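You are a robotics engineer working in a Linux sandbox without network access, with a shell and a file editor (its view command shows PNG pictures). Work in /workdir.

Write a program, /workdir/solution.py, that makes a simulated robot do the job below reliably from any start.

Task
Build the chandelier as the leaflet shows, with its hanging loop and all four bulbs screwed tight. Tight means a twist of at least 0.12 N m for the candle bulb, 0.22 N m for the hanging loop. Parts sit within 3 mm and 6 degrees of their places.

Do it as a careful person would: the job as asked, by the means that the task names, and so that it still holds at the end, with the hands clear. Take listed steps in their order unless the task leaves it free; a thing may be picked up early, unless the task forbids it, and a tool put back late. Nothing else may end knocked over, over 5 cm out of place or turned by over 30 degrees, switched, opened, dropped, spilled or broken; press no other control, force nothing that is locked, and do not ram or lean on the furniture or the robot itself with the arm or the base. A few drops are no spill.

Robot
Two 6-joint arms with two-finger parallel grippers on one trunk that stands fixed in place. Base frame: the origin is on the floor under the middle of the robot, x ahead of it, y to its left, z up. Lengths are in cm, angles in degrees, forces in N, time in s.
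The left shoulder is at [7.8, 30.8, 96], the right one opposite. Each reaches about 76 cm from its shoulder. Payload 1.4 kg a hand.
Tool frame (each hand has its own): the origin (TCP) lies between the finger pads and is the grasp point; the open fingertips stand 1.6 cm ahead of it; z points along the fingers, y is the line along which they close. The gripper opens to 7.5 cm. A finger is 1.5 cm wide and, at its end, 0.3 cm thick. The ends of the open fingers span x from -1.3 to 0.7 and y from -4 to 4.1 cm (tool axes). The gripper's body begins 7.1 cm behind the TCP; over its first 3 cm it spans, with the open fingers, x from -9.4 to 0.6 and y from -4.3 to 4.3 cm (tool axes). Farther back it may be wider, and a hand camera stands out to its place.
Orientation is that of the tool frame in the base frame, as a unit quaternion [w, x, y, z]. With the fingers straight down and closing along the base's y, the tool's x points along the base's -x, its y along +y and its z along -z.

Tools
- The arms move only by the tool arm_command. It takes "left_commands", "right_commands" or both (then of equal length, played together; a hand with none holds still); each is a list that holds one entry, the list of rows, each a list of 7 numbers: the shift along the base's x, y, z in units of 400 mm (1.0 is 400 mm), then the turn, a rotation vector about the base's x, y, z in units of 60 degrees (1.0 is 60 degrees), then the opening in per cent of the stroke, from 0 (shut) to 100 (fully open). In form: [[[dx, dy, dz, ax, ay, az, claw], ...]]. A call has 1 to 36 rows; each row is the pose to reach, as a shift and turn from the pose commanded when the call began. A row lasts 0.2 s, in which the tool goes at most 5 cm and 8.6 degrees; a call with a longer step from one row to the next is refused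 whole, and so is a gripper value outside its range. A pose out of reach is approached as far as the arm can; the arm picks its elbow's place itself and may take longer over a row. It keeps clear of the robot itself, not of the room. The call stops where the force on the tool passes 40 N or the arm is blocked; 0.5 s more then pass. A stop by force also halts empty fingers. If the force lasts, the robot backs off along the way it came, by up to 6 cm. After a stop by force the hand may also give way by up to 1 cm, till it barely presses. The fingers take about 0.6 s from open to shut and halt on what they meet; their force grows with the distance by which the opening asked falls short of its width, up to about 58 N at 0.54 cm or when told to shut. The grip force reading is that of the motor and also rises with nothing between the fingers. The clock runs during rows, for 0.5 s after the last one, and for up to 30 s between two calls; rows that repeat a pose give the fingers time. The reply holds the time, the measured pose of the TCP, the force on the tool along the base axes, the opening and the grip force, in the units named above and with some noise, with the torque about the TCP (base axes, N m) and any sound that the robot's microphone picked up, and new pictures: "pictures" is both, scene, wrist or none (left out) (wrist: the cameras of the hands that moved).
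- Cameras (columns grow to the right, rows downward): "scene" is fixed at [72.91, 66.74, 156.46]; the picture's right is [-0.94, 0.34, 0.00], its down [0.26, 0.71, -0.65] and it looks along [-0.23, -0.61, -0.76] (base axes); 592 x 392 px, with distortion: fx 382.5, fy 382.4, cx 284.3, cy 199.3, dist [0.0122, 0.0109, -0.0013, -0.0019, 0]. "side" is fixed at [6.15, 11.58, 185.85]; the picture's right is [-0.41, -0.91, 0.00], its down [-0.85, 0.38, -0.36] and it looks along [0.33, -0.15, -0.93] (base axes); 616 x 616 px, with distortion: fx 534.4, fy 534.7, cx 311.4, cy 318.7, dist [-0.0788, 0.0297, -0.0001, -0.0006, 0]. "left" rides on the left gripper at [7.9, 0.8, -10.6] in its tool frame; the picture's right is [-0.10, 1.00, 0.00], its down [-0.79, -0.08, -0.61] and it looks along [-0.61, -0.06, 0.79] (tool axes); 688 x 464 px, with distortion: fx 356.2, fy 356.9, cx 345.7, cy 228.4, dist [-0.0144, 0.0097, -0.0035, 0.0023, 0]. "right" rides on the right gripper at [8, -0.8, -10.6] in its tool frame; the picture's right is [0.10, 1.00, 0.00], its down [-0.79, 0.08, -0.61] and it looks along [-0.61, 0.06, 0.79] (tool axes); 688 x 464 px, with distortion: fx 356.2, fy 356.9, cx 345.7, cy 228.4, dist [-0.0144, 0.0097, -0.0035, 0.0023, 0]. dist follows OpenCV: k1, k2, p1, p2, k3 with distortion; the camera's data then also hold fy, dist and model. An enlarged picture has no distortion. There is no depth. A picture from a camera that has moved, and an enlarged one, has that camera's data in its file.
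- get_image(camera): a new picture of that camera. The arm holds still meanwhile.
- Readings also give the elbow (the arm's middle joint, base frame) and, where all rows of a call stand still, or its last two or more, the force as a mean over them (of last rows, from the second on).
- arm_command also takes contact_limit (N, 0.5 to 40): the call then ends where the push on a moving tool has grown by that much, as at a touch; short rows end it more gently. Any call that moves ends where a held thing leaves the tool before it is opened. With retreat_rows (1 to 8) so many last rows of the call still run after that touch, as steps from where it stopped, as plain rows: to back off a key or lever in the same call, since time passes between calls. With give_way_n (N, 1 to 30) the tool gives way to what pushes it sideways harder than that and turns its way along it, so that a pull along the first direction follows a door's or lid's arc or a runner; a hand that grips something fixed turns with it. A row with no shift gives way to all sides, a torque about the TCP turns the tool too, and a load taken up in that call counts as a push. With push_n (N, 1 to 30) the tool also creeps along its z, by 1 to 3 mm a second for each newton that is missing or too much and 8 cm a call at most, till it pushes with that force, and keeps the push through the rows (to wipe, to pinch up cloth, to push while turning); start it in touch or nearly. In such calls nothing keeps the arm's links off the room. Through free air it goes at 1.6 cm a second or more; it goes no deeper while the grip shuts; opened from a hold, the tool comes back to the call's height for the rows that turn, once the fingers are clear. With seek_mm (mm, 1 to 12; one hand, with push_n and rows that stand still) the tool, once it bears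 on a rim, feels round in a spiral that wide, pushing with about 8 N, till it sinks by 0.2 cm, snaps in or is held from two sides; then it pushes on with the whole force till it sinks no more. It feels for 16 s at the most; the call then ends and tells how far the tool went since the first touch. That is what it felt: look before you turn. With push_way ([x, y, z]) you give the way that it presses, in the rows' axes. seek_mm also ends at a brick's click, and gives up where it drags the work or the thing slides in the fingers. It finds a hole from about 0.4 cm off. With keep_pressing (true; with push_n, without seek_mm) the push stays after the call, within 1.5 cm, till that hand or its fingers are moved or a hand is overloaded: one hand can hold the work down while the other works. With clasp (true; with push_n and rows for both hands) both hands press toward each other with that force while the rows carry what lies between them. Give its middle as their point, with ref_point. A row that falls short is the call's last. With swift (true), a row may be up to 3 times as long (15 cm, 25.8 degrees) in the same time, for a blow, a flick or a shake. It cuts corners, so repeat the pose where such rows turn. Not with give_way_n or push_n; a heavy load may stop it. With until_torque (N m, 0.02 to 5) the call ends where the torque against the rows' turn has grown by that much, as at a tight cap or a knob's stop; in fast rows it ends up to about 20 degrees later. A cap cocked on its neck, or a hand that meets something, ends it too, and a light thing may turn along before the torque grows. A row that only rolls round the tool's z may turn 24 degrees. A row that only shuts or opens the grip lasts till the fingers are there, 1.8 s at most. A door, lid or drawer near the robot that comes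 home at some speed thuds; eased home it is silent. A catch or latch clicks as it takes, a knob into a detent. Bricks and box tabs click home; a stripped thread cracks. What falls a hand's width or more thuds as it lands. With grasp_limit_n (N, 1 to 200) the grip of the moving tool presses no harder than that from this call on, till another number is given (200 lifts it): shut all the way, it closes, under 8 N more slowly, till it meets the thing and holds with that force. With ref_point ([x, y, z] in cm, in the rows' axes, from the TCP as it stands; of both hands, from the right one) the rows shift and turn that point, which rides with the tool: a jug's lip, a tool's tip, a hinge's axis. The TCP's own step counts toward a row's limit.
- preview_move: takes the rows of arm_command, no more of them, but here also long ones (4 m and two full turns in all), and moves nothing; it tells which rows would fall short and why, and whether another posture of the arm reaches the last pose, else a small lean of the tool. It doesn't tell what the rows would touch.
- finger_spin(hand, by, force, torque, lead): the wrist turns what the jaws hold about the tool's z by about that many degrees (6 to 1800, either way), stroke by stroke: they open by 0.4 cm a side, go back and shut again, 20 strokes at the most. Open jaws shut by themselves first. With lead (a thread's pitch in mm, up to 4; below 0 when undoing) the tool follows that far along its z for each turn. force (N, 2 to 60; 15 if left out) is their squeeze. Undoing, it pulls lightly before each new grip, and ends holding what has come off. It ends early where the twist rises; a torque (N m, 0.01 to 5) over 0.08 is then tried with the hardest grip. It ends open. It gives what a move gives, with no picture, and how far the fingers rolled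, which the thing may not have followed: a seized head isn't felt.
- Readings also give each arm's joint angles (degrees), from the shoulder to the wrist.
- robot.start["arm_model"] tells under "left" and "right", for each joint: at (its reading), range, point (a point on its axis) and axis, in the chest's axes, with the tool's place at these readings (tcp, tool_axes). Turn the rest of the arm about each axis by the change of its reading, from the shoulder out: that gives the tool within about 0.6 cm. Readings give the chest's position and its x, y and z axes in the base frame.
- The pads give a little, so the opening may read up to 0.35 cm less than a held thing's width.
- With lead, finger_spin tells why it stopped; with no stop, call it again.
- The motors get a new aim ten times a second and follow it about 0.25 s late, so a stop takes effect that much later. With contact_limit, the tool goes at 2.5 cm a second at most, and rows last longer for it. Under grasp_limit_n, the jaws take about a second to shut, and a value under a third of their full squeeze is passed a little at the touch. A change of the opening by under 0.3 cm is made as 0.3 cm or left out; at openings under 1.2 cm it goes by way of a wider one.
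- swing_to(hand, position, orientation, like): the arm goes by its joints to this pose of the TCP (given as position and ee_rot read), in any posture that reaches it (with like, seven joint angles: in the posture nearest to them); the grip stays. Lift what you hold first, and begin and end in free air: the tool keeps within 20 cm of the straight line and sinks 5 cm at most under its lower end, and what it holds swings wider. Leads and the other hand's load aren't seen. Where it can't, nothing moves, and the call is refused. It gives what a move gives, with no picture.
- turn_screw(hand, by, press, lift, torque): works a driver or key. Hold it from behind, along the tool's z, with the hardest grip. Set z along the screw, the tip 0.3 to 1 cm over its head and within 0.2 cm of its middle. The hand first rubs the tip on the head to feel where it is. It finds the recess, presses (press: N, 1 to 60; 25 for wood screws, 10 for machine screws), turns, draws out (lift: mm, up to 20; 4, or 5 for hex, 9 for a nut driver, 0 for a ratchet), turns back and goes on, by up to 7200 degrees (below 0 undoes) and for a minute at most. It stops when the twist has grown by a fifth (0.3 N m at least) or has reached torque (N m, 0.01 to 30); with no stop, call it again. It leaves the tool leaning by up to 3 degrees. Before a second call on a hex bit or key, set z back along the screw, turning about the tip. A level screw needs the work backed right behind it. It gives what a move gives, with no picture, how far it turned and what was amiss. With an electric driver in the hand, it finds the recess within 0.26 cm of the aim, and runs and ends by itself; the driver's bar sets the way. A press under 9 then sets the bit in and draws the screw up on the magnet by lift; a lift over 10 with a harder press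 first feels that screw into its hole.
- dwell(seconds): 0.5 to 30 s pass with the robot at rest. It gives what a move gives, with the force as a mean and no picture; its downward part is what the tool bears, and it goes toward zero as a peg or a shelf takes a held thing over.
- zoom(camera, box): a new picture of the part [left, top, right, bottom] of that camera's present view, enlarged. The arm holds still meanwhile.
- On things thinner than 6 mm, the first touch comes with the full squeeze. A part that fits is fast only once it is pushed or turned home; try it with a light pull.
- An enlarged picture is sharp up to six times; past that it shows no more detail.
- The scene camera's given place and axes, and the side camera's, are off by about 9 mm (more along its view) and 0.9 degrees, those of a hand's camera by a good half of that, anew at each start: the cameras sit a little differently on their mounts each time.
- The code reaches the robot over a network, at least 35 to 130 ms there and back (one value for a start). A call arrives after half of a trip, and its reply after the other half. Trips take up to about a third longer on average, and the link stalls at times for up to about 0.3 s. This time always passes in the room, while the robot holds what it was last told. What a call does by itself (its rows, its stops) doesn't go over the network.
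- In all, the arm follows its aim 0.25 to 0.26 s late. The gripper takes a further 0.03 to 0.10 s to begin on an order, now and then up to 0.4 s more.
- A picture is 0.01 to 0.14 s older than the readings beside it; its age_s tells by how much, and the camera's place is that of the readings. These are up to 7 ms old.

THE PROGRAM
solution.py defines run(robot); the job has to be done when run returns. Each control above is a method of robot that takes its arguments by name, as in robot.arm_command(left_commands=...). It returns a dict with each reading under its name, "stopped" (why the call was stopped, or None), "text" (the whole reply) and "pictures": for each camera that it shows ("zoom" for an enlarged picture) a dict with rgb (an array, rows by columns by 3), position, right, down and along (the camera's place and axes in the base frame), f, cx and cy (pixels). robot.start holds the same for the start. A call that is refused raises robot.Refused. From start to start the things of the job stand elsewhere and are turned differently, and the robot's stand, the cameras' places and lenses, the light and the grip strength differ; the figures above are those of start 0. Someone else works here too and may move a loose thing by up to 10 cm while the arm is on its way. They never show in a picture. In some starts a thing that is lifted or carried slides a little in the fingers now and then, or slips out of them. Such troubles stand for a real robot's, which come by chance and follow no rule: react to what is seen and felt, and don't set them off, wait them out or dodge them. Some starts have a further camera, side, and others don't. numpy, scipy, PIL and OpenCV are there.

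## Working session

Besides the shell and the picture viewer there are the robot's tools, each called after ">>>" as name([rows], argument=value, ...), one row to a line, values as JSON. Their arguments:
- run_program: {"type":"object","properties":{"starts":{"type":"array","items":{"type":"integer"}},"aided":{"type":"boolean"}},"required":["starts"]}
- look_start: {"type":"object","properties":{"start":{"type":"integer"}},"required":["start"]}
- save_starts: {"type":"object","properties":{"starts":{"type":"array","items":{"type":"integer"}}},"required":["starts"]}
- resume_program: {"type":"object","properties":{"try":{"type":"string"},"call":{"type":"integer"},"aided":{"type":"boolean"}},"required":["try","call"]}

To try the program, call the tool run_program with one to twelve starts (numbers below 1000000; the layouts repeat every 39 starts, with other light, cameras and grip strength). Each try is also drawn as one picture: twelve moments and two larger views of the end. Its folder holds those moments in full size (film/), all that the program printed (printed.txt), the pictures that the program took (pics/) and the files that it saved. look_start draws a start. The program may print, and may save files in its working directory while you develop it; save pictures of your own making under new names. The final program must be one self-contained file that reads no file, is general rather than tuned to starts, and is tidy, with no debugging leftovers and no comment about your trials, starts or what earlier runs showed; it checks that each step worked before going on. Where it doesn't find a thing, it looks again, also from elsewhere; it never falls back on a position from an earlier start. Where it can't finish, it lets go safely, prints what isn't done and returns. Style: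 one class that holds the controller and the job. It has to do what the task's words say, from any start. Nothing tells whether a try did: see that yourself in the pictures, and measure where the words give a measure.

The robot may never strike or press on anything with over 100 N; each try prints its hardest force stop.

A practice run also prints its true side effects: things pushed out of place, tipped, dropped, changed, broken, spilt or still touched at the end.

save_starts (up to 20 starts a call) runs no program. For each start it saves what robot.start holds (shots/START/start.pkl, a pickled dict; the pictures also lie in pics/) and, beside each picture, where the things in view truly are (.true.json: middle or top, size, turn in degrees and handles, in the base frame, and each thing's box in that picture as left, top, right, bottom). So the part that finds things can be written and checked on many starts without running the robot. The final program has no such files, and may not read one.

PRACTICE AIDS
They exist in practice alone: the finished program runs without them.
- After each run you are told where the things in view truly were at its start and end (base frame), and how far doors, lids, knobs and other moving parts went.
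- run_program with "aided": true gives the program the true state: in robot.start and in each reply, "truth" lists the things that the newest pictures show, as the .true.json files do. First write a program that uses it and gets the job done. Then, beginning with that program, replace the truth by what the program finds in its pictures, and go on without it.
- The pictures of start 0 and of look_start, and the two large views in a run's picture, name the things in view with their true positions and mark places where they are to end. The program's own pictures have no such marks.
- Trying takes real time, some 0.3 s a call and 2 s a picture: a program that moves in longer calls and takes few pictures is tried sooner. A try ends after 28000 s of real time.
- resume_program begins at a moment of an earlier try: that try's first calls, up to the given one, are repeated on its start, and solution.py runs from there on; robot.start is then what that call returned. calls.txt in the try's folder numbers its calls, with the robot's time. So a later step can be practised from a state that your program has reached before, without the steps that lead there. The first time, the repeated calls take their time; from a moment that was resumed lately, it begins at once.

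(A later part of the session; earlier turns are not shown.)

```bash
cd /workdir/dev; for s in 15 18 40 44; do echo "== $s"; grep -a -n -B4 -A12 '! stopped.*left the tool' ../runs/027_start$s/log.txt | grep -v -e 'sight_held' -e 'fit ' | cut -d: -f2- | sed -E 's/^[0-9]+-//; s/ +/ /g; s/\[ /[/g; s/ \]/]/g; s/([ [-])0\./\1./g' | grep -v -e SETBACK -e PRINT | cut -c1-135; done 2>&1 | head -90
```

```text
== 15
 817 1571.0 . l 10 [23.67 4.22 89.75] miss [-.03 -.05 .02 .18 .34 .97] F[-. -. -3.] [3. -4. 2.] op 3.2
 817 1571.0 -> twist .05 
 818 1574.1 . l 10 [23.28 3.83 89.76] miss [-.48 -.43 .09 -1.11 1.3 .42] F[-. -. -3.] [1. -4. 4.] op 3.08
 818 1574.1 -> twist .00 
 819 1577.3 ! stopped in row 6 (left hand): the held thing left the tool; the commanded pose is now the measured one stopped in row 6 (
 819 1577.3 . l 6 [21.62 4.51 89.46] miss [-2.17 .3 -.29 .51 5.09 -.95] F[-. -. -3.] [-1. -. .] op .0
 820 1578.1 . l 1 [21.73 4.56 89.48] miss [.19 .1 .02 .23 -.34 -.02] F[. . .] [. -3. .] op .0
 821 1579.3 -> grip 4.97 
 stopped in row 6 (left hand): the held thing l cpu 1.1
 stopped in row 6 (left hand): the held thing l cpu 1.6
 stopped in row 6 (left hand): the held thing l cpu 3.6
 the left arm was stopped: stopped in row 6 (left hand): the held thing left the tool; the commanded pose is now the measured one.
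 822 1581.1 . l 6 [22.33 4.71 94.86] miss [.49 .04 -.04 .15 -1.14 .] [1. -2. -1.] op 4.97
 822 1581.1 mount
 822 1581.1 finish
 822 1581.1 inspect
--
 827 1593.3 . l 16 [24.16 4.53 89.73] miss [.01 -.04 -. -.13 -.14 -.27] [1. 1. .] op 4.97
 828 1595.0 -> grip 3.22 
 829 1597.7 . l 10 [25.05 4.41 89.71] miss [1.01 -.17 .05 -.42 -1.84 1.49] F[-. -. -3.] [3. 1. 2.] op 2.88
 829 1597.7 -> twist .06 
 830 1599.2 ! stopped in row 5 (left hand): the held thing left the tool; the commanded pose is now the measured one stopped in row 5 (
 830 1599.2 . l 10 [25.67 3.38 89.72] miss [1.51 -1.22 .14 -4.73 -.65 37.8] F[-. -. -3.] [2. . 1.] op .65
 831 1600.0 . l 1 [25.88 3.17 89.67] miss [.21 -.22 -.03 -.58 -.69 .04] F[. . .] [-1. 3. -2.] op .0
 832 1601.2 -> grip 4.97 
 stopped in row 5 (left hand): the held thing l cpu .8
 stopped in row 5 (left hand): the held thing l cpu 1.1
 stopped in row 5 (left hand): the held thing l cpu 1.1
 the left arm was stopped: stopped in row 5 (left hand): the held thing left the tool; the commanded pose is now the measured one.
 833 1603.0 . l 6 [25.48 3.47 94.14] miss [.06 .08 -.07 -.05 -.1 .11] [1. -1. -1.] op 4.97
 833 1603.0 mount
 833 1603.0 finish
 833 1603.0 inspect
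== 18
 838 1621.7 . r 26 [40.1 -4.62 89.79] miss [-.01 .06 .04 .33 .29 -.09] [5. 5. 2.] op 4.9
 839 1623.4 -> grip 3.18 
 840 1624.2 . r 1 [40.06 -4.41 89.57] miss [.09 .09 -.19 .18 .48 1.55] F[-. -. -6.] [-7. -5. 3.] op 3.18
 840 1624.2 -> twist .10 
 841 1627.4 ! stopped in row 10 (right hand): the held thing left the tool; the commanded pose is now the measured one stopped in row 1
 841 1627.4 . r 10 [41.72 -3.58 89.61] miss [1.76 .95 . 1.6 -4.64 .24] F[-. -. -3.] [1. 1. .] op .66
 842 1628.5 ! stopped in row 1 (right hand): the held thing left the tool; the commanded pose is now the measured one stopped in row 1 
 842 1628.5 . r 1 [41.8 -3.33 89.61] miss [.08 .25 .02 .73 -.03 -.06] F[. . .] [. 1. .] op .0
 stopped in row 1 (right hand): the held thing cpu 1.1
 stopped in row 1 (right hand): the held thing cpu 1.2
 stopped in row 1 (right hand): the held thing cpu 11.9
 the right arm was stopped: stopped in row 1 (right hand): the held thing left the tool; the commanded pose is now the measured one.
 843 1630.3 . r 6 [42.07 -3.29 94.9] miss [.28 .04 -.15 .16 -.45 -.23] [-6. -5. -3.] op .0
 843 1630.3 mount
 843 1630.3 finish
 843 1630.3 inspect
 844 1630.3 -> height_of -.26 
--
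 850 1646.1 . r 31 [39.56 -4.67 89.87] miss [-.2 .17 .03 -.29 .7 .16] [5. 5. 1.] op 4.96
 851 1647.8 -> grip 3.21 
 852 1650.9 . r 10 [39.76 -3.7 89.65] miss [.04 1.09 -.09 1.28 -.07 1.49] F[-. -. -3.] [-4. . 2.] op 2.84
 852 1650.9 -> twist .05 
 853 1653.7 ! stopped in row 6 (right hand): the held thing left the tool; the commanded pose is now the measured one stopped in row 6 
 853 1653.7 . r 10 [41. -2.83 89.54] miss [1.25 2.06 -.05 1.25 -4.96 33.18] F[-. -. -3.] [. 1. -.] op .0
 854 1654.5 . r 1 [41. -2.93 89.55] miss [-. -.11 .01 -.24 . -.27] F[. . .] [5. 4. .] op .0
 855 1655.6 -> grip 5.00 
 stopped in row 6 (right hand): the held thing 
 stopped in row 6 (right hand): the held thing cpu 1.1
 stopped in row 6 (right hand): the held thing cpu 1.1
 the right arm was stopped: stopped in row 6 (right hand): the held thing left the tool; the commanded pose is now the measured one.
 856 1657.4 . r 6 [40.56 -3.58 93.76] miss [-.13 -.33 -.36 -.88 .68 -.16] [-5. -4. -2.] op 5.0
 856 1657.4 mount
 856 1657.4 finish
 856 1657.4 inspect
== 40
 123 290.7 -> sight_loose True arm@[27.64 16.09 80.66] .69 
 124 292.6 . l 5 [27.57 20.77 87.44] miss [-.09 .03 .09 .28 .06 .01] [. -. .] op 4.19
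 125 294.5 . l 6 [27.49 20.73 85.83] miss [-.16 .01 -.03 -.06 .05 -.05] [1. -1. 1.] op 4.19
 126 295.7 -> grip 1.73 
 127 297.1 ! stopped in row 5 (left hand): the held thing left the tool; the commanded pose is now the measured one stopped in row 5 (l
 127 297.1 . l 8 [27.68 20.55 91.45] miss [.2 -.18 -2.19 -.57 -.55 -.1] [-. . -2.] op .0 tip [-7.27 14.32 6.02]
 stopped in row 5 (left hand): the held thing l 
 stopped in row 5 (left hand): the held thing l cpu .7
 the left arm was stopped: stopped in row 5 (left hand): the held thing left the tool; the commanded pose is now the measured one.
 128 298.0 -> grip .00 
 128 298.0 comb [arm] [27.92 15.9 86.3] True
 129 299.8 . l 6 [25.11 14.53 90.41] miss [-.12 .09 .02 .08 .41 .05] [3. -. .] op .0
 130 299.8 -> comb True cpu 1.9
 130 299.8 mount
arm90 hand=left grasp=<[9.6 . 11.3] tilt 0 yaw 90> opening=4.16 drop=0.00 yaw=0.00} cpu .6
 130 299.8 take
 131 304.2 . l 6 [27.66 20.65 90.59] miss [-.05 -.07 -.11 .08 -.08 -.] [-2. -. -2.] op 4.2
== 44
 177 399.3 . r 6 [34.7 -50.78 77.04] miss [-.1 .2 -. .22 .18 -.05] [-1. -. 1.] op 5.56
 178 400.9 -> grip 3.13 
```

```bash
cd /workdir; ls; wc -l src/*; ls dev; ls runs | tail -20
```

```text
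dev
pics
runs
shots
solution.py
src
src_025
src_026
src_027
src_old
start0
    84 src/a_geom.py
   183 src/b_shape.py
   215 src/c_see.py
   127 src/d_arm.py
   177 src/e_parts.py
   271 src/f_map.py
   131 src/g_room.py
   173 src/h_control.py
   215 src/i_look.py
   218 src/j_plan.py
   238 src/k_skills.py
   142 src/l_job.py
  2174 total
CAL.pkl
P.json
P2.json
__pycache__
base.py
bs.py
build.py
cal1.pkl
cal1.py
cal1b.pkl
cal2.py
cal3.py
cal4.py
d1.py
e1.py
e10.py
e11.py
e12.py
e13.py
e14.py
e2.py
e3.py
e4.py
e5.py
e6.py
e7.py
e8.py
e9.py
ease.py
ed.py
fr1.py
h1.py
h2.py
h3.py
k1.py
k2.py
kin0.py
lag1.py
lag10.py
lag2.py
lag3.py
lag4.py
lag5.py
lag6.py
lag7.py
lag8.py
lag9.py
lg.sh
lib.py
m1.png
m1.py
m2.png
m2.py
m3.py
meas1.pkl
meas1.py
mock.py
mont.py
plot.py
rp.py
s1.py
sd1.py
shapes0.py
st.py
survey.pkl
sw.py
t1.py
t2.py
t3.py
t4.py
t5.py
t6.py
t7.py
t8.py
tail.py
tq.py
truth.py
tz.py
v1.py
v2.py
v3.py
v4.py
vis.py
x1.py
026_start11
026_start13
026_start16
026_start2
026_start4
026_start6
026_start7
026_start8
027_start10
027_start12
027_start14
027_start15
027_start17
027_start18
027_start39
027_start4
027_start40
027_start42
027_start44
027_start48
```

```bash
cd /workdir/src; cat a_geom.py b_shape.py c_see.py
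```

```text
import functools
import itertools
from types import SimpleNamespace as Record

import cv2
import numpy as np
from scipy.optimize import linear_sum_assignment
from scipy.spatial import ConvexHull
from scipy.spatial.transform import Rotation

# ---------------------------------------------------------------- poses

X, Y, Z = np.eye(3)
DOWN = np.diag([-1.0, 1.0, -1.0])


def turn(vector):
    """Rotation matrix of a rotation vector in degrees."""
    return cv2.Rodrigues(np.radians(np.asarray(vector, float)))[0]


def turn_of(matrix):
    """Rotation vector in degrees of a rotation matrix."""
    return np.degrees(Rotation.from_matrix(matrix[:3, :3]).as_rotvec())


def pose(place=(0, 0, 0), axes=None):
    result = np.eye(4)
    result[:3, 3] = place
    if axes is not None:
        result[:3, :3] = axes
    return result


def inverse(frame):
    return np.linalg.inv(frame)


def carry(frame, points):
    return np.asarray(points, float) @ frame[:3, :3].T + frame[:3, 3]


def nudge(frame, step):
    """Shift a frame by step[:3] and turn it about its own origin by step[3:], both in outer axes."""
    return pose(frame[:3, 3] + step[:3], turn(step[3:]) @ frame[:3, :3])


def raised(frames, height):
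    return pose(height * Z) @ frames


def spun(frame, point, angle):
    """A frame turned about the vertical through a point."""
    return pose(point, turn(Z * angle)) @ pose(-np.asarray(point)) @ frame


def gap(frame, reference):
    """The step that nudges the reference onto the frame."""
    return np.r_[frame[:3, 3] - reference[:3, 3], turn_of(frame[:3, :3] @ reference[:3, :3].T)]


def length(vector):
    return float(np.linalg.norm(vector))


def unit(vectors):
    vectors = np.asarray(vectors, float)
    return vectors / np.maximum(np.linalg.norm(vectors, axis=-1, keepdims=True), 1e-12)


def heading(vector):
    return float(np.degrees(np.arctan2(vector[1], vector[0])))


def wrap(angle, period=360.0):
    return (angle + period / 2) % period - period / 2


def swing(start, end):
    """The least rotation that takes one direction to another."""
    axis = np.cross(start, end)
    return turn(unit(axis) * np.degrees(np.arctan2(length(axis), np.dot(start, end))))


# ---------------------------------------------------------------- shapes

CELL = 0.025
FIELD_CELL, FIELD_REACH = 0.1, 9.0


def ring(radius, z, count=None):
    """Edge samples of a circle about z: point, tangent, way out of the material, and bluntness.

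    A blunt edge shows only where it is part of the outline."""
    count = count or int(np.clip(radius * 20, 12, 84))
    angle = np.arange(count) * 2 * np.pi / count
    out = np.c_[np.cos(angle), np.sin(angle), np.zeros(count)]
    return np.c_[radius * out + z * Z, np.cross(Z, out), out, np.zeros(count)]


def line(start, end, out, count):
    share = (np.arange(count)[:, None] + 0.7) / (count + 0.4)
    start, end = np.asarray(start, float), np.asarray(end, float)
    return np.c_[start + share * (end - start), np.tile(np.r_[unit(end - start), out, 0], (count, 1))]


def placed(edges, frame):
    axes = frame[:3, :3].T
    return np.c_[carry(frame, edges[:, :3]), edges[:, 3:6] @ axes, edges[:, 6:9] @ axes, edges[:, 9]]


def distance_field(profile):
    """Signed distances from a profile on a grid over (z, r), and the z at which the grid begins."""
    low = profile[:, 1].min() - FIELD_REACH
    z, r = np.mgrid[low:profile[:, 1].max() + FIELD_REACH:FIELD_CELL, 0:profile[:, 0].max() + FIELD_REACH:FIELD_CELL]
    spots = np.stack([r + 1e-6, z + 1e-6], -1)
    distance, inside = np.full(r.shape, FIELD_REACH), np.zeros(r.shape, bool)
    for start, end in zip(profile, np.roll(profile, -1, 0)):
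        side, away = end - start, spots - start
        if start[0] + end[0] > 0:
            nearest = np.clip(away @ side / (side @ side), 0, 1)[..., None] * side
            distance = np.minimum(distance, np.linalg.norm(away - nearest, axis=-1))
        if side[1]:
            share = away[..., 1] / side[1]
            inside ^= (share >= 0) & (share < 1) & (away[..., 0] < share * side[0])
    return np.where(inside, -distance, distance).astype(np.float32), low


def lathe(profile, creases, frame=np.eye(4)):
    """A solid of revolution. Its (r, z) profile runs anticlockwise; creases number its sharp corners."""
    profile = np.array(profile, float)
    sides = np.roll(profile, -1, 0) - profile
    normals = unit(np.c_[sides[:, 1], -sides[:, 0]])
    edges, flanks = [np.zeros((0, 10))], []
    for i, (corner, side, normal) in enumerate(zip(profile, sides, normals)):
        out = unit(normal + normals[i - 1])
        if i in creases or corner[0] > 0.2 and 0.9 < out @ normal < 0.999:
            edge = ring(*corner)
            edge[:, 6:9] = out[0] * edge[:, 6:9] + out[1] * Z
            edge[:, 9] = 0 if i in creases else out @ normal
            edges.append(edge)
        if abs(normal[0]) > 0.2 and corner[0] + side[0] / 2 > 1e-6:
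            count = int(np.clip(round(length(side) * 3.5), 1, 24))
            flanks += [np.r_[corner + side * (k + 0.5) / count, normal] for k in range(count)]
    low = profile[:, 1].min() - 2 * CELL
    cells = (profile - [0, low]) / CELL
    mask = np.zeros((int(cells[:, 1].max()) + 4, int(cells[:, 0].max()) + 4), np.uint8)
    cv2.fillPoly(mask, [np.round(cells * 16).astype(np.int32)], 1, shift=4)
    field, field_low = distance_field(profile)
    skin = [ring(r, z, 24)[:, :3] for corner, side in zip(profile, sides)
            for r, z in corner + side * np.arange(0, 1, 1 / np.ceil(length(side)))[:, None]]
    body = Record(frame=frame, back=inverse(frame), flanks=np.array(flanks), low=low, mask=mask > 0,
                  field=field, field_low=field_low)
    return Record(edges=placed(np.vstack(edges), frame), lathes=[body], hulls=[], skin=carry(frame, np.vstack(skin)))


def hull(corners):
    """A convex solid that hides and bumps, without edges to look for."""
    corners = np.array(corners, float)
    planes = ConvexHull(corners).equations
    planes = planes[np.unique(planes.round(4), axis=0, return_index=True)[1]]
    return Record(edges=np.zeros((0, 10)), lathes=[], hulls=[planes], skin=corners)


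def box(low, high, spacing=0.4):
    corners = np.array(list(itertools.product(*zip(low, high))), float)
    signs = np.array(list(itertools.product((-1, 1), repeat=3)))
    edges = []
    for a, b in itertools.combinations(range(8), 2):
        if np.abs(signs[a] - signs[b]).sum() == 2:
            count = int(np.clip(round(length(corners[a] - corners[b]) / spacing), 1, 24))
            edges.append(line(corners[a], corners[b], unit(signs[a] + signs[b]), count))
    edges = np.vstack(edges)
    return Record(edges=edges, lathes=[], hulls=hull(corners).hulls, skin=np.vstack([corners, edges[:, :3]]))


def marks(*edges, frame=np.eye(4)):
    """Edges drawn on a face: the rim of a pocket or a change of colour."""
    return Record(edges=placed(np.vstack(edges), frame), lathes=[], hulls=[], skin=np.zeros((0, 3)))


def union(*pieces):
    """A shape made of pieces, with a thinned set of points on its skin and a ball that holds it."""
    skin = np.vstack([piece.skin for piece in pieces])
    middle = (skin.min(0) + skin.max(0)) / 2
    skin = skin[np.argsort(-np.linalg.norm(skin - middle, axis=1), kind="stable")]
    skin = skin[np.sort(np.unique(np.round((skin - middle) / 1.1), axis=0, return_index=True)[1])]
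    return Record(edges=np.vstack([piece.edges for piece in pieces]),
                  lathes=[body for piece in pieces for body in piece.lathes],
                  hulls=[planes for piece in pieces for planes in piece.hulls],
                  skin=skin, middle=middle, radius=length(skin[0] - middle), aspects={})


def moved(shape, frame):
    back = inverse(frame)
    lathes = [Record(**{**vars(body), "frame": frame @ body.frame, "back": body.back @ back}) for body in shape.lathes]
    return Record(edges=placed(shape.edges, frame), lathes=lathes, hulls=[planes @ back for planes in shape.hulls],
                  skin=carry(frame, shape.skin))


def distance_to(shape, points):
    """How far points in the shape's frame lie outside it, up to the reach of its fields."""
    result = np.full(len(points), FIELD_REACH)
    for planes in shape.hulls:
        result = np.minimum(result, (points @ planes[:, :3].T + planes[:, 3]).max(1))
    for body in shape.lathes:
        local = carry(body.back, points)
        rows, columns = body.field.shape
        column = np.minimum(np.hypot(local[:, 0], local[:, 1]) / FIELD_CELL + 0.5, columns - 1).astype(int)
        row = np.clip((local[:, 2] - body.field_low) / FIELD_CELL + 0.5, 0, rows - 1).astype(int)
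        result = np.minimum(result, body.field[row, column])
    return result


def hides(shape, points, eye):
    """Which points the shape hides from the eye, all in the shape's frame."""
    hidden = np.zeros(len(points), bool)
    for planes in shape.hulls:
        depth = points @ planes[:, :3].T + planes[:, 3]
        rate = (eye - points) @ planes[:, :3].T
        cross = -depth / np.where(np.abs(rate) < 1e-9, 1e-9, rate)
        hidden |= np.where(rate < 0, cross, 0).max(1).clip(0) < np.where(rate >= 0, cross, 1).min(1).clip(None, 1)
    for body in shape.lathes:
        start = carry(body.back, points)
        way = unit(carry(body.back, eye) - start)
        radius, height = body.mask.shape[1] * CELL, body.mask.shape[0] * CELL
        flat = np.maximum((way[:, :2] ** 2).sum(1), 1e-9)
        nearest = -(start[:, :2] * way[:, :2]).sum(1) / flat
        inside = radius ** 2 - ((start[:, :2] + nearest[:, None] * way[:, :2]) ** 2).sum(1)
        half = np.sqrt(np.maximum(inside, 0) / flat)
        slope = np.where(np.abs(way[:, 2]) < 1e-9, 1e-9, way[:, 2])
        ends = np.sort((body.low + np.array([0, height]) - start[:, 2:]) / slope[:, None], 1)
        enter = np.maximum(np.maximum(nearest - half, ends[:, 0]), 0)
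        leave = np.minimum(nearest + half, ends[:, 1])
        some = np.flatnonzero((leave > enter) & ~hidden)
        along = enter[some, None] + (leave - enter)[some, None] * np.linspace(0.01, 0.99, 40)
        probe = start[some, None] + along[..., None] * way[some, None]
        column = np.minimum(np.hypot(probe[..., 0], probe[..., 1]) / CELL + 0.5, body.mask.shape[1] - 1).astype(int)
        row = np.clip((probe[..., 2] - body.low) / CELL + 0.5, 0, body.mask.shape[0] - 1).astype(int)
        hidden[some] = body.mask[row, column].any(1)
    return hidden


def contour(shape, eye):
    """Points on the shape's edges and outline, the normals of their planes of sight, and which are seen."""
    edges = shape.edges
    points, outs = [edges[:, :3]], [edges[:, 6:9]]
    normals = [unit(np.cross(edges[:, 3:6], edges[:, :3] - eye))]
    valid = [np.abs((normals[0] * outs[0]).sum(1)) >= edges[:, 9]]
    for body in shape.lathes:
        local = carry(body.back, eye)
        r, z, nr, nz = body.flanks.T
        cosine = (nr * r - nz * (local[2] - z)) / (nr * max(length(local[:2]), 1e-6))
        for sign in (1, -1):
            angle = np.arctan2(local[1], local[0]) + sign * np.arccos(np.clip(cosine, -1, 1))
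            c, s = np.cos(angle), np.sin(angle)
            normal = np.c_[nr * c, nr * s, nz] @ body.frame[:3, :3].T
            points.append(carry(body.frame, np.c_[r * c, r * s, z]))
            normals.append(normal)
            outs.append(normal)
            valid.append(np.abs(cosine) < 0.98)
    points, normals, outs, valid = map(np.concatenate, (points, normals, outs, valid))
    normals *= np.where((normals * outs).sum(1) < 0, -1, 1)[:, None]
    valid[valid] = ~hides(shape, (points + 0.05 * outs)[valid], eye)
    return points, normals, valid


# ---------------------------------------------------------------- pictures

CHANNELS = np.array([[0.33, 0.45, 0.22], [0.9, -0.9, 0.0], [0.4, 0.4, -0.8]], np.float32)
COARSE = (0.5, 0.4, 0.3, 0.2, 0.15)
FINE = (0.25, 0.2, 0.15, 0.1, 0.1, 0.06, 0.06, 0.04, 0.04)


def view_of(picture):
    """A picture as an ideal pinhole view."""
    rgb = picture["rgb"]
    f, cx, cy = picture["f"], picture["cx"], picture["cy"]
    if picture.get("dist") is not None:
        lens = np.array([[f, 0, cx], [0, picture.get("fy", f), cy], [0, 0, 1]])
        ideal = np.array([[f, 0, cx], [0, f, cy], [0, 0, 1]])
        maps = cv2.initUndistortRectifyMap(lens, np.array(picture["dist"], float), None, ideal,
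                                           rgb.shape[1::-1], cv2.CV_32FC1)
        rgb = cv2.remap(rgb, *maps, cv2.INTER_CUBIC, borderMode=cv2.BORDER_REPLICATE)
    u, _, v = np.linalg.svd(np.array([picture["right"], picture["down"], picture["along"]], float).T)
    return Record(rgb=rgb, f=f, centre=np.array([cx, cy]), size=np.array(rgb.shape[1::-1]),
                  frame=pose(picture["position"], u @ v), blockers=[], maps={})


def project(view, points):
    """Pixels and depths of points."""
    local = carry(inverse(view.frame), points)
    depth = np.maximum(local[..., 2], 0.5)
    return view.centre + view.f * local[..., :2] / depth[..., None], local[..., 2]


def in_sight(view, points, own=None, border=4):
    """Which points lie in the picture and behind none of the view's blockers."""
    pixels, depth = project(view, points)
    seen = (depth > 2) & (pixels > border).all(1) & (pixels < view.size - 1 - border).all(1)
    eye = view.frame[:3, 3]
    rays = unit(points - eye)
    for blocker in view.blockers:
        if blocker is not own:
            middle = carry(blocker.frame, blocker.shape.middle) - eye
            near = seen & (middle @ middle - (rays @ middle) ** 2 < blocker.shape.radius ** 2)
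            if near.any():
                back = inverse(blocker.frame)
                seen[near] = ~hides(blocker.shape, carry(back, points[near]), carry(back, eye))
    return seen


def outline(view, shape, frame, own=None):
    """The visible edge samples of a shape at a pose: their places in the shape, pixels and normals."""
    points, normals, valid = contour(shape, carry(inverse(frame), view.frame[:3, 3]))
    whole = valid.sum()
    valid[valid] = in_sight(view, carry(frame, points[valid]), own)
    pixels, depth = project(view, carry(frame, points[valid]))
    across = unit((normals[valid] @ frame[:3, :3].T @ view.frame[:3, :3])[:, :2])
    return Record(points=points[valid], pixels=pixels, across=across, share=len(pixels) / max(whole, 1),
                  scale=view.f / depth.mean() if len(depth) else 1.0)


def sample(image, pixels, border=cv2.BORDER_REPLICATE):
    pixels = np.asarray(pixels, np.float32)
    return cv2.remap(image, pixels, None, cv2.INTER_LINEAR, borderMode=border)


def tones(view, sigma=0.5):
    """The picture in lightness and two colour differences, blurred by about sigma pixels."""
    level = int(round(np.log2(max(sigma, 0.5))))
    if level not in view.maps:
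        blurred = cv2.GaussianBlur(view.rgb.astype(np.float32), (0, 0), np.hypot(0.8, 2.0 ** level * (level >= 0)))
        view.maps[level] = cv2.transform(blurred, CHANNELS)
    return view.maps[level]


def snap(view, drawn, reach):
    """For each drawn sample, the offset to the likeliest edge within reach (pixels) and its weight (0 to 1)."""
    stride = max(0.5, reach / 10)
    count = int(np.ceil(reach / stride)) + 2
    offsets = np.arange(-count, count + 1) * stride
    image = tones(view, stride * 0.9)
    pixels = drawn.pixels[:, None] + offsets[None, :, None] * drawn.across[:, None]
    along = (drawn.across @ [[0, 1], [-1, 0]])[:, None] * max(1.5, stride * 1.5)
    profile = (sample(image, pixels) + sample(image, pixels + along) + sample(image, pixels - along)) / 3
    slope = np.linalg.norm(profile[:, 2:] - profile[:, :-2], axis=2) / (2 * stride)
    clear = slope * max(1.0, stride) / (profile[:, 1:-1, 0] + 40) / 0.02
    clear = clear ** 2 / (1 + clear ** 2)
    middle = slope[:, 1:-1]
    peaks = (middle >= slope[:, 2:]) & (middle > slope[:, :-2])
    nearness = np.exp(-0.5 * (offsets[2:-2] / (0.6 * reach)) ** 2)
    best = (peaks * np.sqrt(middle) * clear[:, 1:-1] * nearness).argmax(1)
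    rows = np.arange(len(best))
    before, at, after = slope[rows, best], slope[rows, best + 1], slope[rows, best + 2]
    fraction = np.clip(0.5 * (before - after) / np.minimum(before - 2 * at + after, -1e-6), -0.5, 0.5)
    offset = offsets[best + 2] + fraction * stride
    return offset, clear[rows, best + 1] * peaks[rows, best] / (1 + (offset / (0.4 * reach)) ** 2) ** 2


def edge_field(view, shrink):
    """For each pixel of the shrunken picture: how clear an edge it has, and its direction as a doubled angle."""
    key = ("edges", shrink)
    if key not in view.maps:
        image = tones(view)
        if shrink > 1:
            image = cv2.resize(image, None, fx=1 / shrink, fy=1 / shrink, interpolation=cv2.INTER_AREA)
        dx, dy = (cv2.Sobel(image, cv2.CV_32F, k, 1 - k) / 8 / (image[..., :1] + 40) for k in (1, 0))
        xx, xy, yy = (cv2.transform(product, np.ones((1, 3))) for product in (dx * dx, dx * dy, dy * dy))
        clear = 1 / (xx + yy + 0.025 ** 2)
        view.maps[key] = np.dstack([(xx + yy) * clear, (xx - yy) * clear, 2 * xy * clear, np.ones_like(xx)])
    return view.maps[key]


def match(field, shrink, pixels, across):
    """How well edges with these normals agree with an edge field at the pixels, and whether they are in sight."""
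    clear, cosine, sine, seen = cv2.split(sample(field, (pixels + 0.5) / shrink - 0.5, cv2.BORDER_CONSTANT))
    x, y = across.astype(np.float32).T
    agree = 0.5 + 0.5 * (cosine * (x * x - y * y) + sine * (2 * x * y)) / (clear + 1e-6)
    agree *= agree
    return clear * (agree * agree - 0.27) / 0.73, seen


def support(view, drawn):
    """How well the picture bears out an outline, from about 0 to 1."""
    if len(drawn.pixels) < 6:
        return 0.0
    shrink = max(1, int(drawn.scale / 16))
    return float(match(edge_field(view, shrink), shrink, drawn.pixels[None], drawn.across)[0].mean())


def slide(view, drawn, reach, shrink):
    """The shift in pixels that lays the drawn edges best on the picture's, and how well."""
    count = int(np.ceil(reach / shrink))
    shifts = np.mgrid[-count:count + 1, -count:count + 1].reshape(2, -1).T.astype(np.float32)
    some = np.linspace(0, len(drawn.pixels) - 1, min(len(drawn.pixels), 200)).astype(int)
    pixels = drawn.pixels[some].astype(np.float32) + shifts[:, None] * shrink
    score = match(edge_field(view, shrink), shrink, pixels, drawn.across[some])[0].mean(1)
    score *= 1 - 0.2 * (shifts ** 2).sum(1) / count ** 2
    return shifts[score.argmax()] * float(shrink), float(score.max())


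def leverage(view, points, across, pivot):
    """How far the samples move along their normals (pixels) for a nudge about the pivot."""
    local = carry(inverse(view.frame), points)
    pull = np.c_[across, -(across * local[:, :2]).sum(1) / local[:, 2]] * (view.f / local[:, 2:])
    pull = pull @ view.frame[:3, :3].T
    return np.c_[pull, np.radians(np.cross(points - pivot, pull))]


def fit(views, shape, frame, spread, reaches=FINE, own=None, pivot=None, play=0.0):
    """Nudge a shape about a pivot, within the spread of each coordinate, till its outline lies on the views' edges.

    With play (cm) it is first slid that far over the first view."""
    centre = pose(shape.middle if pivot is None else pivot)
    prior, start = np.diag(np.array(spread, float) ** -2), frame @ centre
    for stage, reach in enumerate((0.1,) * bool(play) + tuple(reaches)):
        sliding = play > 0 and stage == 0
        pivot = frame @ centre
        stiffness, pull = prior.copy(), -prior @ gap(pivot, start)
        for view in views[:1] if sliding else views:
            drawn = outline(view, shape, frame, own)
            if len(drawn.pixels) >= 6:
                pixels = max(1.5, reach * drawn.scale)
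                lever = leverage(view, carry(frame, drawn.points), drawn.across, pivot[:3, 3])
                if sliding:
                    shift = slide(view, drawn, play * drawn.scale, 1 + int(drawn.scale * max(0.07, play / 40)))[0]
                    offset, weight, lever[:, 3:] = drawn.across @ shift, 1.0, 0.0
                else:
                    offset, weight = snap(view, drawn, pixels)
                weighted = lever.T * weight * min(1, 12 / reach / len(lever)) / (0.8 * pixels) ** 2
                stiffness, pull = stiffness + weighted @ lever, pull + weighted @ offset
        frame = nudge(pivot, np.linalg.solve(stiffness, pull)) @ inverse(centre)
    return frame


def rating_of(views, shape, frame, own=None):
    """The support for a shape at a pose over the views, and how many whole outlines of it they show."""
    drawings = [outline(view, shape, frame, own) for view in views]
    shares = sum(drawn.share for drawn in drawings)
    return sum(support(view, drawn) * drawn.share for view, drawn in zip(views, drawings)) / max(shares, 1e-3), shares


def best_fit(views, shape, frames, spread, reaches=FINE, own=None, **how):
    """The best of the fits that begin at these poses, with its rating and the outlines in sight."""
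    fits = [fit(views, shape, frame, spread, reaches, own, **how) for frame in frames]
    return max(((frame, *rating_of(views, shape, frame, own)) for frame in fits),
               key=lambda result: result[1] * min(result[2], 0.8) ** 0.3)


def aspect(shape, eye):
    """A few samples of the shape's outline as seen from about this direction."""
    key = tuple(np.floor(unit(eye - shape.middle) * 6) + 0.5)
    if key not in shape.aspects:
        points, normals, valid = contour(shape, shape.middle + unit(key) * max(40, 2 * shape.radius))
        some = np.flatnonzero(valid)
        some = some[np.linspace(0, len(some) - 1, min(len(some), 48)).astype(int)]
        shape.aspects[key] = np.array([points[some], normals[some]], np.float32)
    return shape.aspects[key]


def evidence(view, field, shrink, shape, frame, shifts):
    """For each shift of a shape's pose: the support in an edge field and the share of its outline in sight."""
    points, normals = aspect(shape, carry(inverse(frame), view.frame[:3, 3]))
    seen = inverse(view.frame) @ frame
    local, moves = carry(seen, points).astype(np.float32), (shifts @ view.frame[:3, :3]).astype(np.float32)
    zoom = np.float32(view.f) / np.maximum(local[:, 2] + moves[:, 2:], 1)
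    pixels = np.dstack([(local[:, k] + moves[:, k:k + 1]) * zoom + np.float32(view.centre[k]) for k in (0, 1)])
    value, sight = match(field, shrink, pixels, unit((normals @ seen[:3, :3].T)[:, :2]))
    return value.mean(1), sight.mean(1)


def wood(view):
    """For each pixel of the picture shrunk by four, whether it has the warm colour of the table."""
    if "wood" not in view.maps:
        red, _, blue = cv2.split(cv2.resize(view.rgb, None, fx=0.25, fy=0.25, interpolation=cv2.INTER_AREA) + 1e-3)
        warmth = (red - blue) / red * (red > 45)
        warm = warmth[warmth > 0.25]
        view.maps["wood"] = (warmth > (np.median(warm) - 0.12 if len(warm) else 0.25)).astype(np.float32)
    return view.maps["wood"]
```

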